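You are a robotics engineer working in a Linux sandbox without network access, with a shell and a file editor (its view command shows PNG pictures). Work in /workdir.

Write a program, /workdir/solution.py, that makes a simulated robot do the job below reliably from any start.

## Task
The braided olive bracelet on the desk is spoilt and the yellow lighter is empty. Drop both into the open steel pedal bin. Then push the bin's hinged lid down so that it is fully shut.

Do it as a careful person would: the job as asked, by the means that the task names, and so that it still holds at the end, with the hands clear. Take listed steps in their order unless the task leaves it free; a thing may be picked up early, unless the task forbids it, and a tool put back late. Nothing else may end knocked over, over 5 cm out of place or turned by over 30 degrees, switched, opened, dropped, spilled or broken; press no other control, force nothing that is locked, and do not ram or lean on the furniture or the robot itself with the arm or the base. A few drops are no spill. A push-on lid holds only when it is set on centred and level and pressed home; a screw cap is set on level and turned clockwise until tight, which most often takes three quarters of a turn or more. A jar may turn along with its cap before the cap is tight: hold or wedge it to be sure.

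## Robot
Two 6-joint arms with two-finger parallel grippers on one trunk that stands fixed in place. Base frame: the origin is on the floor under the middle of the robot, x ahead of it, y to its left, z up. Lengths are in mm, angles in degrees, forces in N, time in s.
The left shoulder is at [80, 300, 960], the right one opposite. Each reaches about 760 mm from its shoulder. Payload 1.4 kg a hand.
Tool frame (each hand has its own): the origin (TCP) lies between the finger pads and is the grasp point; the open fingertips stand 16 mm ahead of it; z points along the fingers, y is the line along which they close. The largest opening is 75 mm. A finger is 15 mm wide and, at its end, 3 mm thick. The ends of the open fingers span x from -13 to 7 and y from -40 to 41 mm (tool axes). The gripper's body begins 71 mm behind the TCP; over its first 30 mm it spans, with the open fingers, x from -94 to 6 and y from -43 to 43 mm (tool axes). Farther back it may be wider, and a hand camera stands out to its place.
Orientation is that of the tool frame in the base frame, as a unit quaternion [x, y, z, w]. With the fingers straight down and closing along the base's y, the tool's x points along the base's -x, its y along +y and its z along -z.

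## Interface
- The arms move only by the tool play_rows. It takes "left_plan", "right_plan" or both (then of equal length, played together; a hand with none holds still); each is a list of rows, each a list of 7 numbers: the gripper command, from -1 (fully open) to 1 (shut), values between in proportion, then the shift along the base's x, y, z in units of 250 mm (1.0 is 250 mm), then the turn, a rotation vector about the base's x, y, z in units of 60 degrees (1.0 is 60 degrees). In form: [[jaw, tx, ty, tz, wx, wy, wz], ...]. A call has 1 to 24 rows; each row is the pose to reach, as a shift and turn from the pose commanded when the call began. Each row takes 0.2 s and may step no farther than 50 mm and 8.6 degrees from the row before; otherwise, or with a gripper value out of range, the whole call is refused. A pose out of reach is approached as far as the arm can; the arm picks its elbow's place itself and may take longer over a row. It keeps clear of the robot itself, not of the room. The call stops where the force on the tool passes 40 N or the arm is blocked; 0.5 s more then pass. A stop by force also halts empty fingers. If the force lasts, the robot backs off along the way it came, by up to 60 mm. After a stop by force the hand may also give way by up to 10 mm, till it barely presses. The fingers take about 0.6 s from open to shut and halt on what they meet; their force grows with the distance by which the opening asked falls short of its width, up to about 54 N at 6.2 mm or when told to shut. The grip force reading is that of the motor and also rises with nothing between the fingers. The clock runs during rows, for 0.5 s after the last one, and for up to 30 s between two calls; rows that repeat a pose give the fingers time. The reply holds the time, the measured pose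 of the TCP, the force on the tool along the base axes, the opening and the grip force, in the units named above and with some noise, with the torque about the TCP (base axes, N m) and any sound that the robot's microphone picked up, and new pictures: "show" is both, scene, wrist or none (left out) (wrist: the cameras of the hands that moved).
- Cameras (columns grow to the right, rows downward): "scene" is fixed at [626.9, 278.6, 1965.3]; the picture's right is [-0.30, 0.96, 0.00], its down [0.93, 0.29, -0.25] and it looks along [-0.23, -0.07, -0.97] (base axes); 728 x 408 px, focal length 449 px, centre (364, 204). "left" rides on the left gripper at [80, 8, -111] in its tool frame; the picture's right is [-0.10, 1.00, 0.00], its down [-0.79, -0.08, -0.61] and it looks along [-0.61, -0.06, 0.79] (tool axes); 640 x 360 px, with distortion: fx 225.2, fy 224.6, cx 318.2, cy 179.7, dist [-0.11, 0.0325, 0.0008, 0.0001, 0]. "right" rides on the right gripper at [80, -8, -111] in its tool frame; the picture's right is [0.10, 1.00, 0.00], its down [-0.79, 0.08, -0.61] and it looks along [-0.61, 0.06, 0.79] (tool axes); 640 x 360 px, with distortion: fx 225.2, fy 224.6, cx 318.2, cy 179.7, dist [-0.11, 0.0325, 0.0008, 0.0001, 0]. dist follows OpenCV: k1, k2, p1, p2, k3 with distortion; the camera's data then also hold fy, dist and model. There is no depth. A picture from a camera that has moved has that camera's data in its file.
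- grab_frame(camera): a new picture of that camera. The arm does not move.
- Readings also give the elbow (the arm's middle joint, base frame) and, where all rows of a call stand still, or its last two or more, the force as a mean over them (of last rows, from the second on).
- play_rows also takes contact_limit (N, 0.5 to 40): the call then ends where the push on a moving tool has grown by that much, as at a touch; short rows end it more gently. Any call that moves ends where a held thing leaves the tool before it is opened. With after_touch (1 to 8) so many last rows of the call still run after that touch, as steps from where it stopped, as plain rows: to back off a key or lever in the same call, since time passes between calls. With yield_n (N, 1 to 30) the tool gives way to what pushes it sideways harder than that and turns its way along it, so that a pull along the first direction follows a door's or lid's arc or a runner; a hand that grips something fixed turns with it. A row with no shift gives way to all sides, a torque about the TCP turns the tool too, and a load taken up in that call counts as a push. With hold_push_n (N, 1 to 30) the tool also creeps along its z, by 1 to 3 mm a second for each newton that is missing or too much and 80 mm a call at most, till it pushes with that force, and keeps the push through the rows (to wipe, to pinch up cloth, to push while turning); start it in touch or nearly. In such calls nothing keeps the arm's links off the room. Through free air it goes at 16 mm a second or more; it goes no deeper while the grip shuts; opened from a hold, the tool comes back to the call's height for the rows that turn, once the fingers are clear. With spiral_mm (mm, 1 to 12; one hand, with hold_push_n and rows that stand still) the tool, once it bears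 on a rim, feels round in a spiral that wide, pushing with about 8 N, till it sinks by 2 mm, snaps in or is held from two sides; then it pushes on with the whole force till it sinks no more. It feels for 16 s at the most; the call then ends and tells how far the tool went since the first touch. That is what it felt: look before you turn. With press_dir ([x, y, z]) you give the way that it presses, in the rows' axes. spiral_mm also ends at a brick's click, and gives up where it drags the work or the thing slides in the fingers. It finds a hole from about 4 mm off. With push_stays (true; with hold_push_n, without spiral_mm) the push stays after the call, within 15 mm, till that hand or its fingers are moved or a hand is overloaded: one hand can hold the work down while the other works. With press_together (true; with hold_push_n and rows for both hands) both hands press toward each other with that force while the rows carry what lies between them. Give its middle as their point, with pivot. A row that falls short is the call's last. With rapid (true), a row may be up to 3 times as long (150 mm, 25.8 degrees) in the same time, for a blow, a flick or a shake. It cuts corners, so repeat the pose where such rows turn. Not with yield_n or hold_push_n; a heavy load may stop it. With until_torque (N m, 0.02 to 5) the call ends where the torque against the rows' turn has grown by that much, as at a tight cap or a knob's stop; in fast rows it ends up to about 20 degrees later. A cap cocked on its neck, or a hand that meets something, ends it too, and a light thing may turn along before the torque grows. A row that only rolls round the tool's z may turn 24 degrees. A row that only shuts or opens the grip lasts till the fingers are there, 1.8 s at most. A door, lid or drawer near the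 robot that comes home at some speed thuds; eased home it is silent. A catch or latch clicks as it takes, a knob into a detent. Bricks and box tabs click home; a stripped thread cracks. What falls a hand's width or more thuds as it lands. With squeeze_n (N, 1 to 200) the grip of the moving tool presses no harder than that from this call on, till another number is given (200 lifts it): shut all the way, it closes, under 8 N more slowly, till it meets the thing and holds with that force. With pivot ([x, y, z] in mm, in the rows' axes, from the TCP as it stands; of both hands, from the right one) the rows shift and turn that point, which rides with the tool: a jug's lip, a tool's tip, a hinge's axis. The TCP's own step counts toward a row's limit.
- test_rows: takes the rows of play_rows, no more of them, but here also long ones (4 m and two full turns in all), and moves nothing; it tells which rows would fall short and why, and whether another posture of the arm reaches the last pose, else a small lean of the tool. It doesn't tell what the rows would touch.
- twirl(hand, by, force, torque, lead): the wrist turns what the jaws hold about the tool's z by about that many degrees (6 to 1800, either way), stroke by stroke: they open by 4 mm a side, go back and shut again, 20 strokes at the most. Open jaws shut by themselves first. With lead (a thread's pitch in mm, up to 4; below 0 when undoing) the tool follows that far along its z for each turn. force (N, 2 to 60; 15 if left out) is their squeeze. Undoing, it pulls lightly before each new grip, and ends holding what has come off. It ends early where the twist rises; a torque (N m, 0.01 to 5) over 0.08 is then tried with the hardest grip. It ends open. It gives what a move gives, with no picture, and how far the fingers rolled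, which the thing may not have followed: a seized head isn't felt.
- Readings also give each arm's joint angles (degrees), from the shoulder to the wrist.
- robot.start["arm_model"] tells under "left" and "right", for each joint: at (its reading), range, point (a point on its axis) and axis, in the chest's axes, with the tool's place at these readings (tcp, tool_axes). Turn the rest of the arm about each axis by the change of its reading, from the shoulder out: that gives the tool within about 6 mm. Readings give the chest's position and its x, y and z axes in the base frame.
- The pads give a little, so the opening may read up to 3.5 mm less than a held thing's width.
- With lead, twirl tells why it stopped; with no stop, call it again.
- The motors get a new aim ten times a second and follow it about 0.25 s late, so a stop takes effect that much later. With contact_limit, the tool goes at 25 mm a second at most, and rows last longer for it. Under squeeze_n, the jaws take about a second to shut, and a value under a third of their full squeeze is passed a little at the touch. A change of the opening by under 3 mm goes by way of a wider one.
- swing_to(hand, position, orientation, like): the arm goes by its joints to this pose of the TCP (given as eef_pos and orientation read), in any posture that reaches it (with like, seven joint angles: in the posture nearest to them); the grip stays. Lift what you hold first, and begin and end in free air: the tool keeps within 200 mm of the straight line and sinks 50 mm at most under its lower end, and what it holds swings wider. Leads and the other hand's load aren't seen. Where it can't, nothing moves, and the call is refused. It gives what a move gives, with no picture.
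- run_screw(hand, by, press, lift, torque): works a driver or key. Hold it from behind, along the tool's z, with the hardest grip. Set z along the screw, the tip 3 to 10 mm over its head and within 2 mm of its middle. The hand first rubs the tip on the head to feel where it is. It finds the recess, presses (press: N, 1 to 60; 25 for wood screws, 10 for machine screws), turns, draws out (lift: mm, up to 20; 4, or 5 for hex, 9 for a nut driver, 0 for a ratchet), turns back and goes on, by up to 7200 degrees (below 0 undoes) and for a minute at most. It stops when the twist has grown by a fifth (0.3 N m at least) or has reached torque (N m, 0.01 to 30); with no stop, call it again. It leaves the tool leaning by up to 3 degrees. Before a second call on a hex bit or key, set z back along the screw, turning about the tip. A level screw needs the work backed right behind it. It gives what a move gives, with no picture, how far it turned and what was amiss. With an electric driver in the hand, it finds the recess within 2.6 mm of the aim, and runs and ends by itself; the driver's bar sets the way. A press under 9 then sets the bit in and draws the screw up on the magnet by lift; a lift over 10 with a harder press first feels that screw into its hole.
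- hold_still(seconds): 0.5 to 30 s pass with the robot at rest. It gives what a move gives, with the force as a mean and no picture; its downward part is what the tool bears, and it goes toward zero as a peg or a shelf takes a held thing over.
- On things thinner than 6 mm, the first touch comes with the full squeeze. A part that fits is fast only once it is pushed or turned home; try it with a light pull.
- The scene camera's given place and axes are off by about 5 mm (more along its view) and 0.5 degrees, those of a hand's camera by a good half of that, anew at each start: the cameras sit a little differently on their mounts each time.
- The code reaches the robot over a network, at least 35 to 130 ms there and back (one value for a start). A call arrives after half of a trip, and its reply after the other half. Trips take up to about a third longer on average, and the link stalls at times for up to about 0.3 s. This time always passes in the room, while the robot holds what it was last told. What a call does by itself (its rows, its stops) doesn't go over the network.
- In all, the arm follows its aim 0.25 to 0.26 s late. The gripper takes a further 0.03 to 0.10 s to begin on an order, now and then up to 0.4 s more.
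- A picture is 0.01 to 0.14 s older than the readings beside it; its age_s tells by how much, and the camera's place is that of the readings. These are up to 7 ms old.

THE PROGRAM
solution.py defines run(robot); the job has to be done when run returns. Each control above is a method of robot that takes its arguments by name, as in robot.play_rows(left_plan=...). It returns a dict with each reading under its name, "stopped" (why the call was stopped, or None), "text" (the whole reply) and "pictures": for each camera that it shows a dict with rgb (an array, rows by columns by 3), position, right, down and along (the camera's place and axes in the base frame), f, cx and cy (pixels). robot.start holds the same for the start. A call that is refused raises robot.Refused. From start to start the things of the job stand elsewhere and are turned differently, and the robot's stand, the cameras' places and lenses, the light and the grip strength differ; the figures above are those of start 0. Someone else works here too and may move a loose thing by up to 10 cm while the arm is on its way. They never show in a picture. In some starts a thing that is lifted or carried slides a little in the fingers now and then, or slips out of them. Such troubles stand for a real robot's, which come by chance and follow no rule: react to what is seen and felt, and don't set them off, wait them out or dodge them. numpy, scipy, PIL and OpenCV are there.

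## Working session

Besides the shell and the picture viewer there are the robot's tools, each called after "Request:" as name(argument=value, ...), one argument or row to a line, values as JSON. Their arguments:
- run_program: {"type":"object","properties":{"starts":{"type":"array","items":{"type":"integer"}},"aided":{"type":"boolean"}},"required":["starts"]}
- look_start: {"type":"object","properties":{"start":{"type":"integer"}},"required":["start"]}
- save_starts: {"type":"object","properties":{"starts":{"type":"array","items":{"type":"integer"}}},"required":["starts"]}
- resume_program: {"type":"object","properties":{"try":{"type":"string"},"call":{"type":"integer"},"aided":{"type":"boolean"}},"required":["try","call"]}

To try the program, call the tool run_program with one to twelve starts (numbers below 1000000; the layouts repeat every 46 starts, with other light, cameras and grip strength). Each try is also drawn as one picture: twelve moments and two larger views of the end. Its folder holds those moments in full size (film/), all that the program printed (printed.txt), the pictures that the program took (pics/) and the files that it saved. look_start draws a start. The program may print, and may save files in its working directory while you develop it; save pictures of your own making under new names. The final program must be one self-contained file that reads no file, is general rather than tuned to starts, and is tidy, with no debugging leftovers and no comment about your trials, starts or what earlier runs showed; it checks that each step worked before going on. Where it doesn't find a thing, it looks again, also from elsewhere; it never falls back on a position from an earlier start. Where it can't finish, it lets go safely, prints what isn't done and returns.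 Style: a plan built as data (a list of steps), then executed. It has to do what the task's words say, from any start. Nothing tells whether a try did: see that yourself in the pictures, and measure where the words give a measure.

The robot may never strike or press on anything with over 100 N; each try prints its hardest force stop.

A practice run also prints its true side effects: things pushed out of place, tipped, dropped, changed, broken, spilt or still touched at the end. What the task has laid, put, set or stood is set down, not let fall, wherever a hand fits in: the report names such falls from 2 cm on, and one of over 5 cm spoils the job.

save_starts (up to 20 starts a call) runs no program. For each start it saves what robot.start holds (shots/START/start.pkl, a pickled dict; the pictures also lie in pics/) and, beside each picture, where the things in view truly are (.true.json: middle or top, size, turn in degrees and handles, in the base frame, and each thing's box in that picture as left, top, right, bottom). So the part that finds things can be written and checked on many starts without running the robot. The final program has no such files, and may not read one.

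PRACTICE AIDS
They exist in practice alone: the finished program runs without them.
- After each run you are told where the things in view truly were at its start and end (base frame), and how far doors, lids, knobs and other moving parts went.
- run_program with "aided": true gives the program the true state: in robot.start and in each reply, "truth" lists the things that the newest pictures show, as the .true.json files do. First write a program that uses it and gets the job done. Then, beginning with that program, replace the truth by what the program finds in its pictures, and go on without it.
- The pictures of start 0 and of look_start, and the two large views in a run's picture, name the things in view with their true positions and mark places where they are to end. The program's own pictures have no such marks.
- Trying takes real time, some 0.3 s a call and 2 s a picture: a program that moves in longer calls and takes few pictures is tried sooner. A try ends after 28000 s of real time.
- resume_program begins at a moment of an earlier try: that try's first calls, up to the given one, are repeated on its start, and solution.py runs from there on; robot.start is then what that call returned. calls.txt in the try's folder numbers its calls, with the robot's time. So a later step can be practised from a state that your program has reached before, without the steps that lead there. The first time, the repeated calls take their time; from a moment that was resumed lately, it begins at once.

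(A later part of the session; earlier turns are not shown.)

```bash
cd /workdir; md5sum solution.py dev/final_029.py; python3 dev/inbin.py '029_*'; rm -rf __pycache__; ls view | head -50; ls runs | grep 029
```

```text
2693e7a8d063499b3faddc7e9480eacf  solution.py
2693e7a8d063499b3faddc7e9480eacf  dev/final_029.py
a.png
ag.png
b.png
bg.png
desk.png
finals.png
inbin.png
s0.png
s12.png
s226127.png
s562913.png
s6.png
s994908.png
s99702.png
sc.png
two.png
029_start123631
029_start268525
029_start314510
029_start353949
029_start427502
029_start57525
029_start614065
029_start713568
029_start720513
029_start828734
029_start909431
029_start915387
```

View /workdir/view/inbin.png

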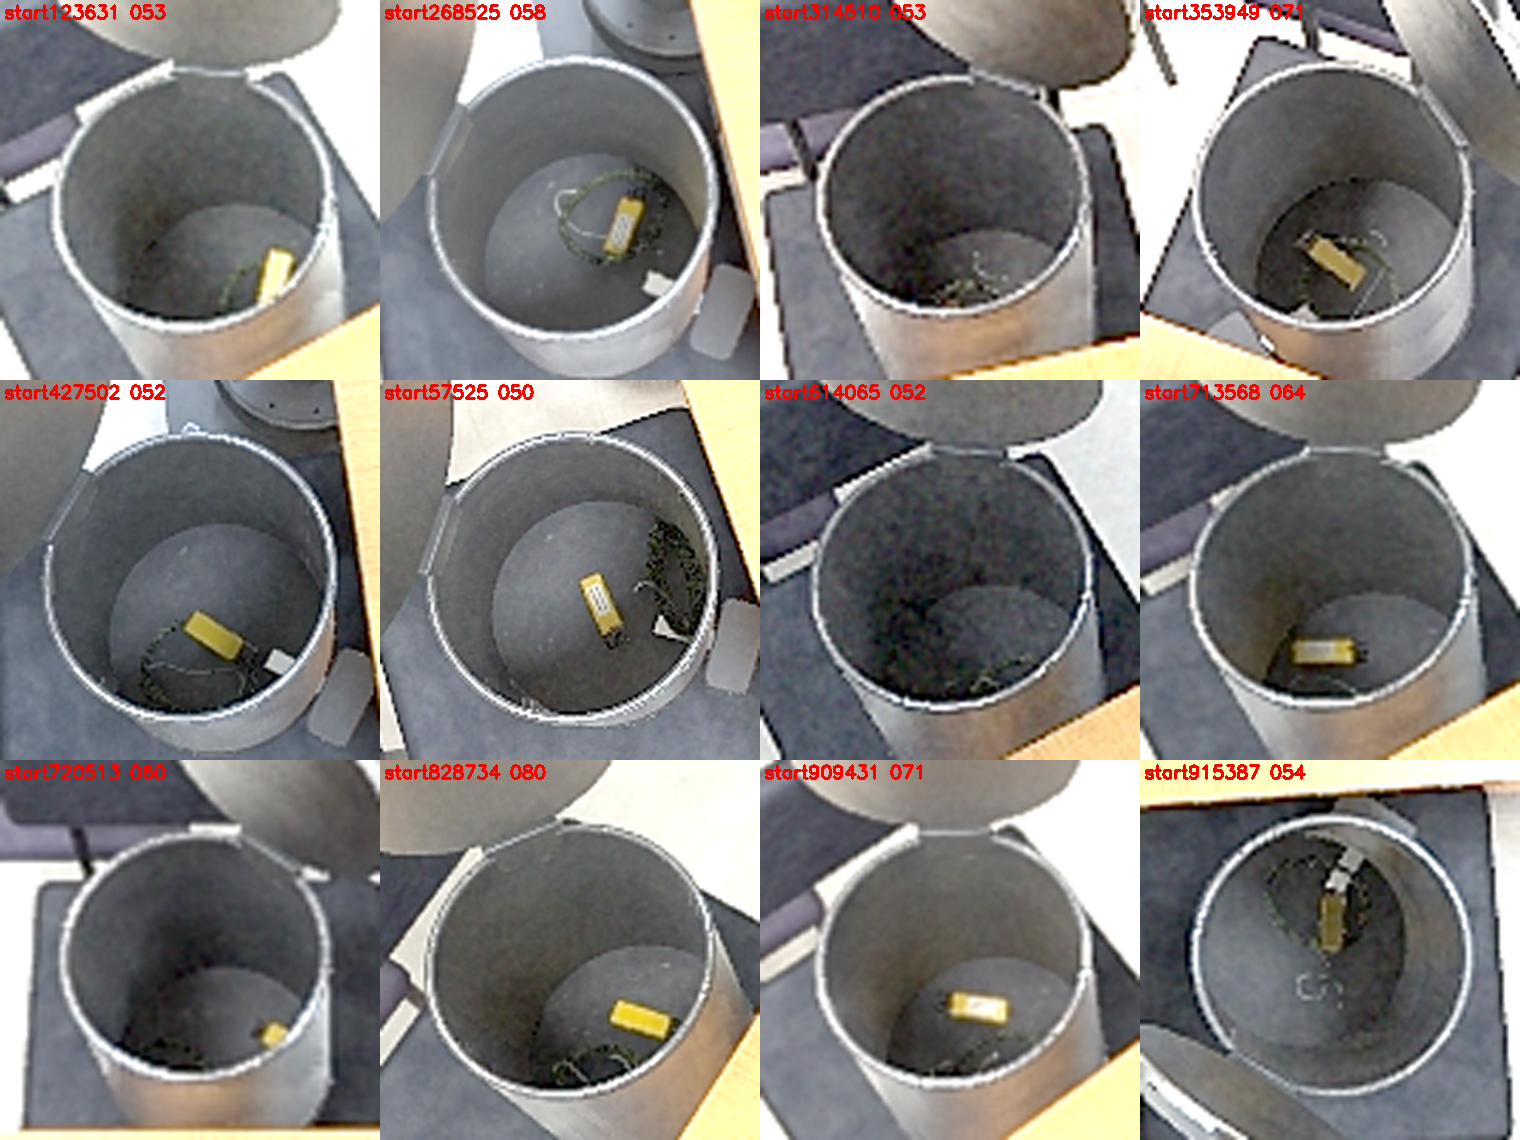

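View /workdir/view/finals.png

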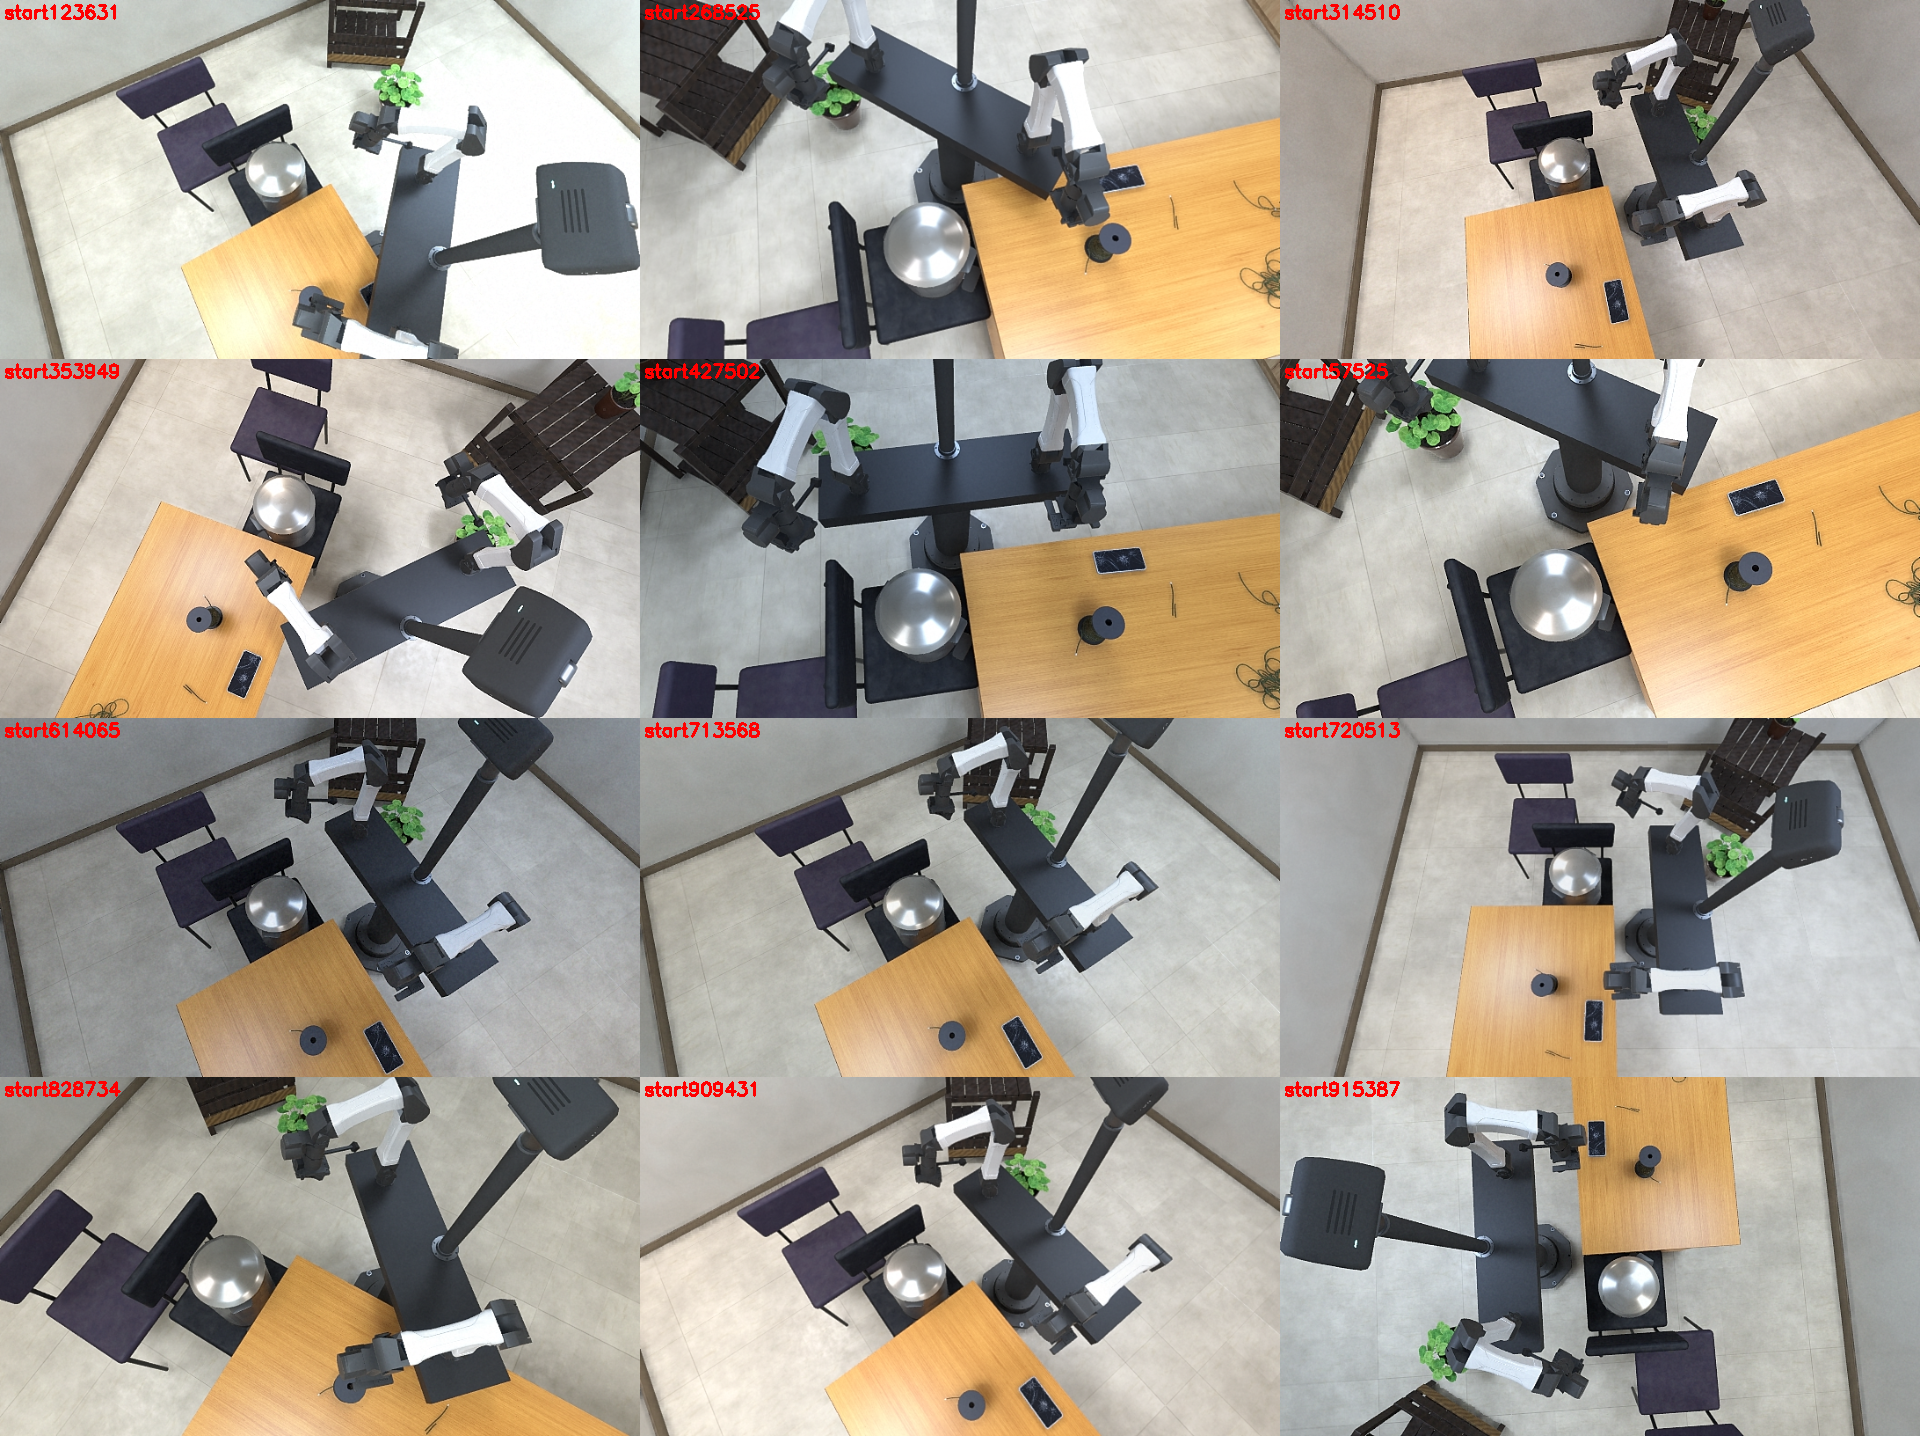

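```bash
cd /workdir; cat dev/inbin.py; ls runs/029_start353949 runs/029_start353949/pics; cat runs/029_start353949/printed.txt; echo; cat runs/029_start909431/printed.txt
```

```text
import sys, glob, json, os
import numpy as np, cv2
sys.path.insert(0, '/workdir')
import solution as S
def load(p):
    d = json.load(open(p[:-4]+'.json'))
    pic = {k:(np.array(v) if isinstance(v,list) else v) for k,v in d.items()}
    pic['rgb'] = cv2.imread(p)[..., ::-1].copy()
    return pic
tiles=[]; finals=[]
for run in sorted(glob.glob('/workdir/runs/'+sys.argv[1])):
    scenes = sorted(glob.glob(run+'/pics/*_scene.png'))
    best=None
    cands=[]
    for p in scenes:
        v = S.View(load(p), [])
        if best is None:
            s = S.search(v, S.OPEN_BIN, S.WORK_MIDDLE, S.WORK_HALF)
        else:
            s = S.search(v, S.OPEN_BIN, best.place, 120)
        if s and s.score>0.8:
            best = s; cands.append((p,v,s))
    p,v,s = cands[-1]
    px = v.project(s.place[None])[0]
    r = int(v.picture['f']*150/np.linalg.norm(v.picture['position']-s.place))+6
    img = cv2.copyMakeBorder(v.picture['rgb'],100,100,100,100,cv2.BORDER_CONSTANT)
    x,y = (px+100).round().astype(int)
    crop = img[y-r:y+r,x-r:x+r]
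    crop = (255*np.clip(crop/150,0,1)**0.6).astype(np.uint8)
    crop = cv2.resize(crop,(380,380),interpolation=cv2.INTER_CUBIC)
    cv2.putText(crop, os.path.basename(run)[4:]+' '+os.path.basename(p)[:3],(4,18),0,0.6,(255,0,0),2)
    tiles.append(crop)
    f = cv2.imread(scenes[-1])[..., ::-1].copy()
    f = cv2.resize(f,(640,359))
    cv2.putText(f, os.path.basename(run)[4:],(4,18),0,0.6,(255,0,0),2)
    finals.append(f)
while len(tiles)%4: tiles.append(np.zeros_like(tiles[0]))
cv2.imwrite('/workdir/view/inbin.png', np.vstack([np.hstack(tiles[i:i+4]) for i in range(0,len(tiles),4)])[..., ::-1])
while len(finals)%3: finals.append(np.zeros_like(finals[0]))
cv2.imwrite('/workdir/view/finals.png', np.vstack([np.hstack(finals[i:i+3]) for i in range(0,len(finals),3)])[..., ::-1])
runs/029_start353949:
calls.txt
film
film.png
pics
printed.txt
solution.py

runs/029_start353949/pics:
000_left.json
000_left.png
000_right.json
000_right.png
000_scene.json
000_scene.png
001_scene.json
001_scene.png
004_scene.json
004_scene.png
005_scene.json
005_scene.png
008_left.json
008_left.png
010_left.json
010_left.png
021_scene.json
021_scene.png
024_scene.json
024_scene.png
026_left.json
026_left.png
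027_scene.json
027_scene.png
028_scene.json
028_scene.png
031_left.json
031_left.png
033_left.json
033_left.png
036_scene.json
036_scene.png
038_left.json
038_left.png
039_scene.json
039_scene.png
043_left.json
043_left.png
045_left.json
045_left.png
055_scene.json
055_scene.png
058_scene.json
058_scene.png
060_scene.json
060_scene.png
062_scene.json
062_scene.png
063_scene.json
063_scene.png
066_left.json
066_left.png
070_left.json
070_left.png
071_scene.json
071_scene.png
079_scene.json
079_scene.png
093_scene.json
093_scene.png
Done: find the open bin.
Done: drop the olive bracelet into the bin.
Trying again: the yellow lighter is not where the hand was aiming.
Done: drop the yellow lighter into the bin.
Trying again: the yellow lighter is not where it was seen.
Done: see that neither is left on the desk.
Done: push the bin's lid over.
Done: press the lid fully shut.
Done: take the hands clear.

Done: find the open bin.
Done: drop the olive bracelet into the bin.
The yellow lighter has slipped out of the fingers.
Done: drop the yellow lighter into the bin.
Done: see that neither is left on the desk.
Done: push the bin's lid over.
Done: press the lid fully shut.
Done: take the hands clear.
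```

```bash
cd /workdir; for s in 314510 614065 909431; do echo == $s; ls runs/029_start$s/pics/*.png | xargs -n1 basename | tr '\n' ' '; echo; done; cut -c1-200 runs/029_start909431/calls.txt | sed -n 25,75p
```

```text
== 314510
000_left.png 000_right.png 000_scene.png 001_scene.png 002_scene.png 003_scene.png 007_left.png 009_left.png 021_scene.png 025_scene.png 027_scene.png 028_scene.png 031_left.png 033_left.png 044_scene.png 048_scene.png 050_scene.png 052_scene.png 053_scene.png 060_scene.png 071_scene.png 
== 614065
000_left.png 000_right.png 000_scene.png 001_scene.png 002_scene.png 003_scene.png 007_left.png 009_left.png 020_scene.png 024_scene.png 026_scene.png 027_scene.png 030_left.png 033_left.png 044_scene.png 046_scene.png 048_scene.png 051_scene.png 052_scene.png 060_scene.png 070_scene.png 
== 909431
000_left.png 000_right.png 000_scene.png 001_scene.png 002_scene.png 003_scene.png 007_left.png 009_left.png 020_scene.png 024_scene.png 026_left.png 027_scene.png 028_scene.png 031_left.png 033_left.png 044_scene.png 046_scene.png 048_left.png 051_left.png 062_scene.png 065_scene.png 067_scene.png 070_scene.png 071_scene.png 079_scene.png 090_scene.png 
25 41.0 s play_rows
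26 41.1 s grab_frame
27 44.1 s play_rows
28 44.2 s grab_frame
29 45.8 s play_rows
30 46.9 s play_rows
31 48.2 s play_rows
32 49.3 s play_rows
33 50.5 s play_rows
34 51.9 s play_rows
35 53.8 s play_rows
36 55.6 s play_rows
37 55.7 s grab_frame
38 57.2 s play_rows
39 57.2 s grab_frame
40 61.6 s play_rows
41 61.7 s grab_frame
42 64.6 s play_rows
43 64.7 s grab_frame
44 66.2 s play_rows
45 67.4 s play_rows
46 68.6 s play_rows
47 69.7 s play_rows
48 70.9 s play_rows
49 72.3 s play_rows
50 73.9 s play_rows
51 75.4 s play_rows
52 75.5 s grab_frame
53 81.9 s play_rows
54 82.0 s grab_frame
55 83.5 s play_rows
56 83.5 s grab_frame
57 88.7 s play_rows
58 88.8 s grab_frame
59 89.8 s grab_frame
60 93.5 s play_rows
61 97.7 s play_rows
62 102.2 s play_rows
63 103.2 s play_rows
64 107.0 s play_rows
65 107.1 s grab_frame
66 108.9 s play_rows
67 111.3 s play_rows
68 114.1 s play_rows
69 115.3 s play_rows
70 116.5 s play_rows
71 117.9 s play_rows
72 120.6 s play_rows
73 121.3 s play_rows
74 121.4 s grab_frame
```

View /workdir/runs/029_start909431/film.png

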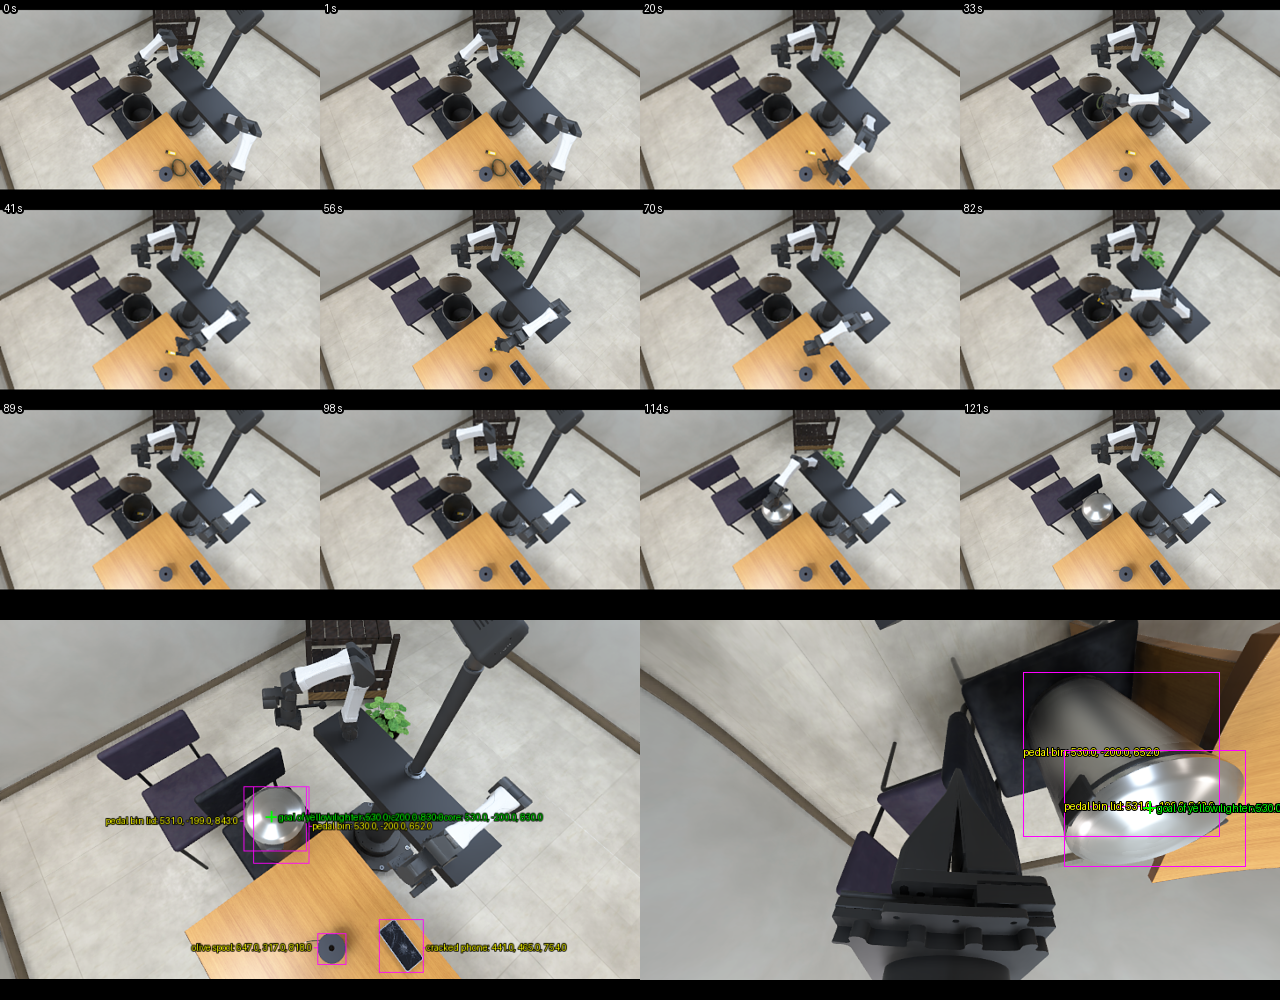

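```bash
cd /workdir; cat > /tmp/two.py <<'E'
import cv2, numpy as np
rows=[]
for s,ns,c in (('314510',('044','048','050','053'),(320,215)),('614065',('044','046','048','052'),(315,235))):
    t=[]
    for n in ns:
        im=cv2.imread(f'/workdir/runs/029_start{s}/pics/{n}_scene.png')
        x,y=c
        cr=im[y-70:y+110,x-80:x+100]
        cr=(255*np.clip(cr/200,0,1)**0.7).astype(np.uint8)
        cr=cv2.resize(cr,(450,450),interpolation=cv2.INTER_CUBIC)
        cv2.putText(cr,s+' '+n,(4,18),0,0.6,(0,0,255),2)
        t.append(cr)
    rows.append(np.hstack(t))
cv2.imwrite('/workdir/view/two.png',np.vstack(rows))
E
python3 /tmp/two.py; md5sum solution.py runs/029_start*/solution.py | awk '{print $1}' | sort | uniq -c; wc -l solution.py; grep -nE "open\(|imread|imwrite|pickle|np\.load|np\.save|truth|DEBUG|debug|trial|start [0-9]" solution.py; grep -nE "^import|^from" solution.py
```

```text
     13 2693e7a8d063499b3faddc7e9480eacf
1398 solution.py
1285:    def lid_stands_open(self):
1352:            if not self.lid_stands_open():
1363:            if self.lid_stands_open():
7:from contextlib import suppress
8:from dataclasses import dataclass, replace
9:from typing import Callable
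11:import cv2
12:import numpy as np
13:from scipy import fft, ndimage
14:from scipy.spatial.transform import Rotation
```

View /workdir/view/two.png

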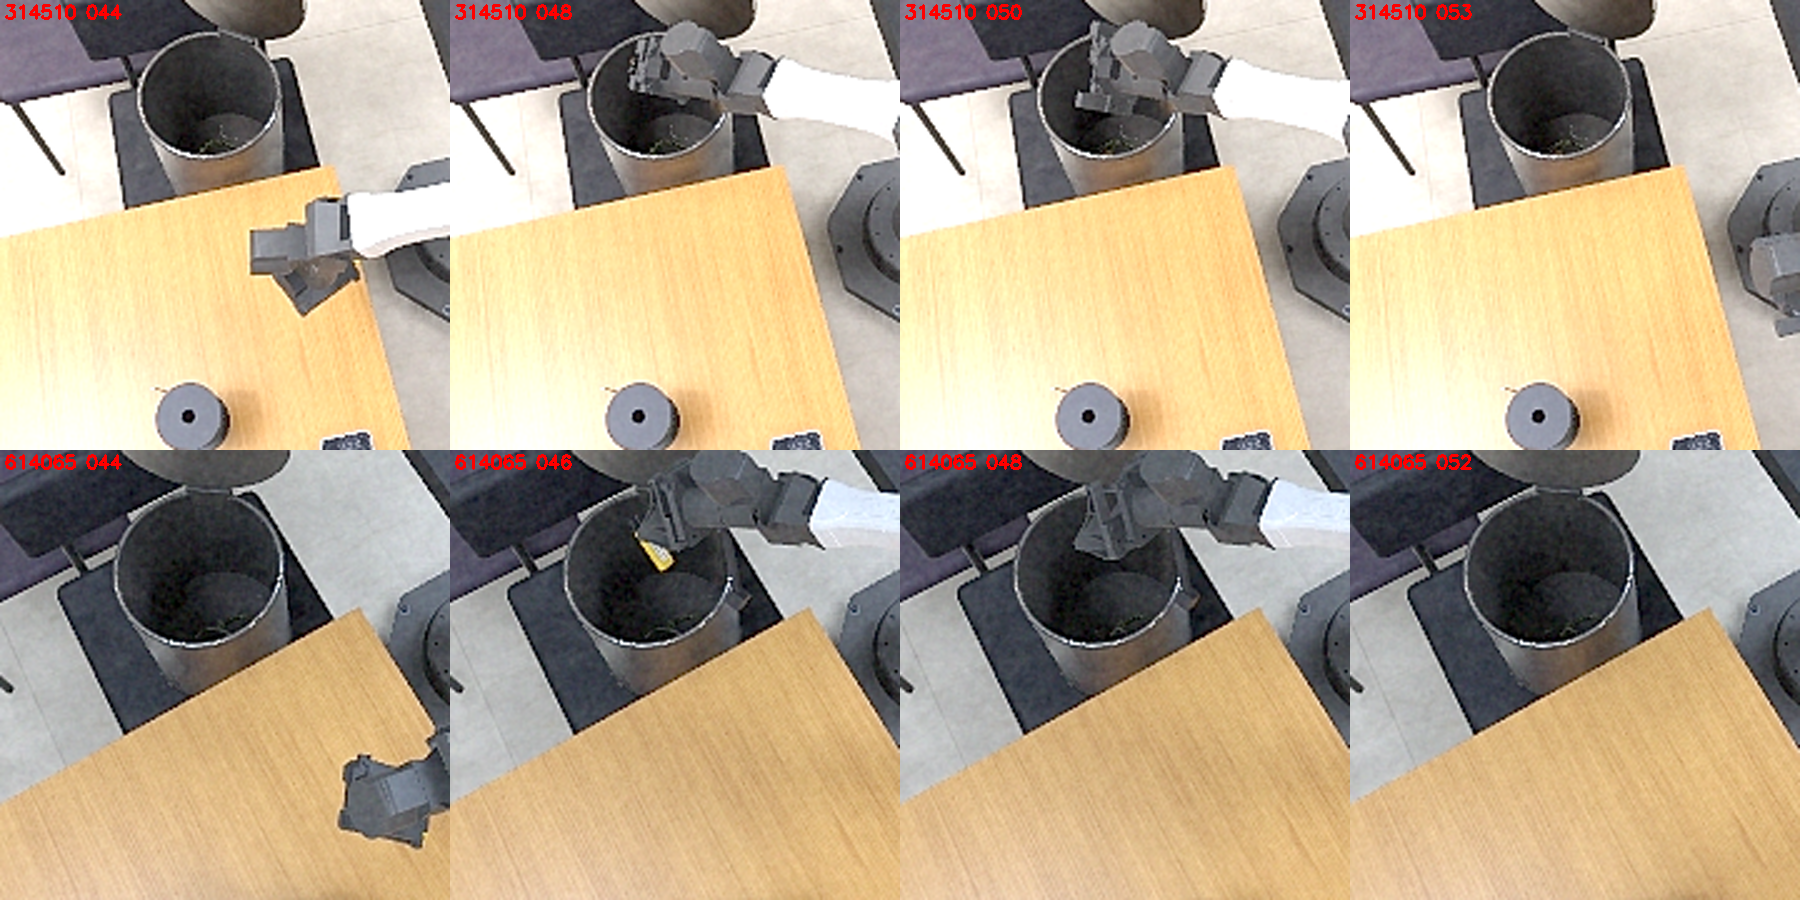

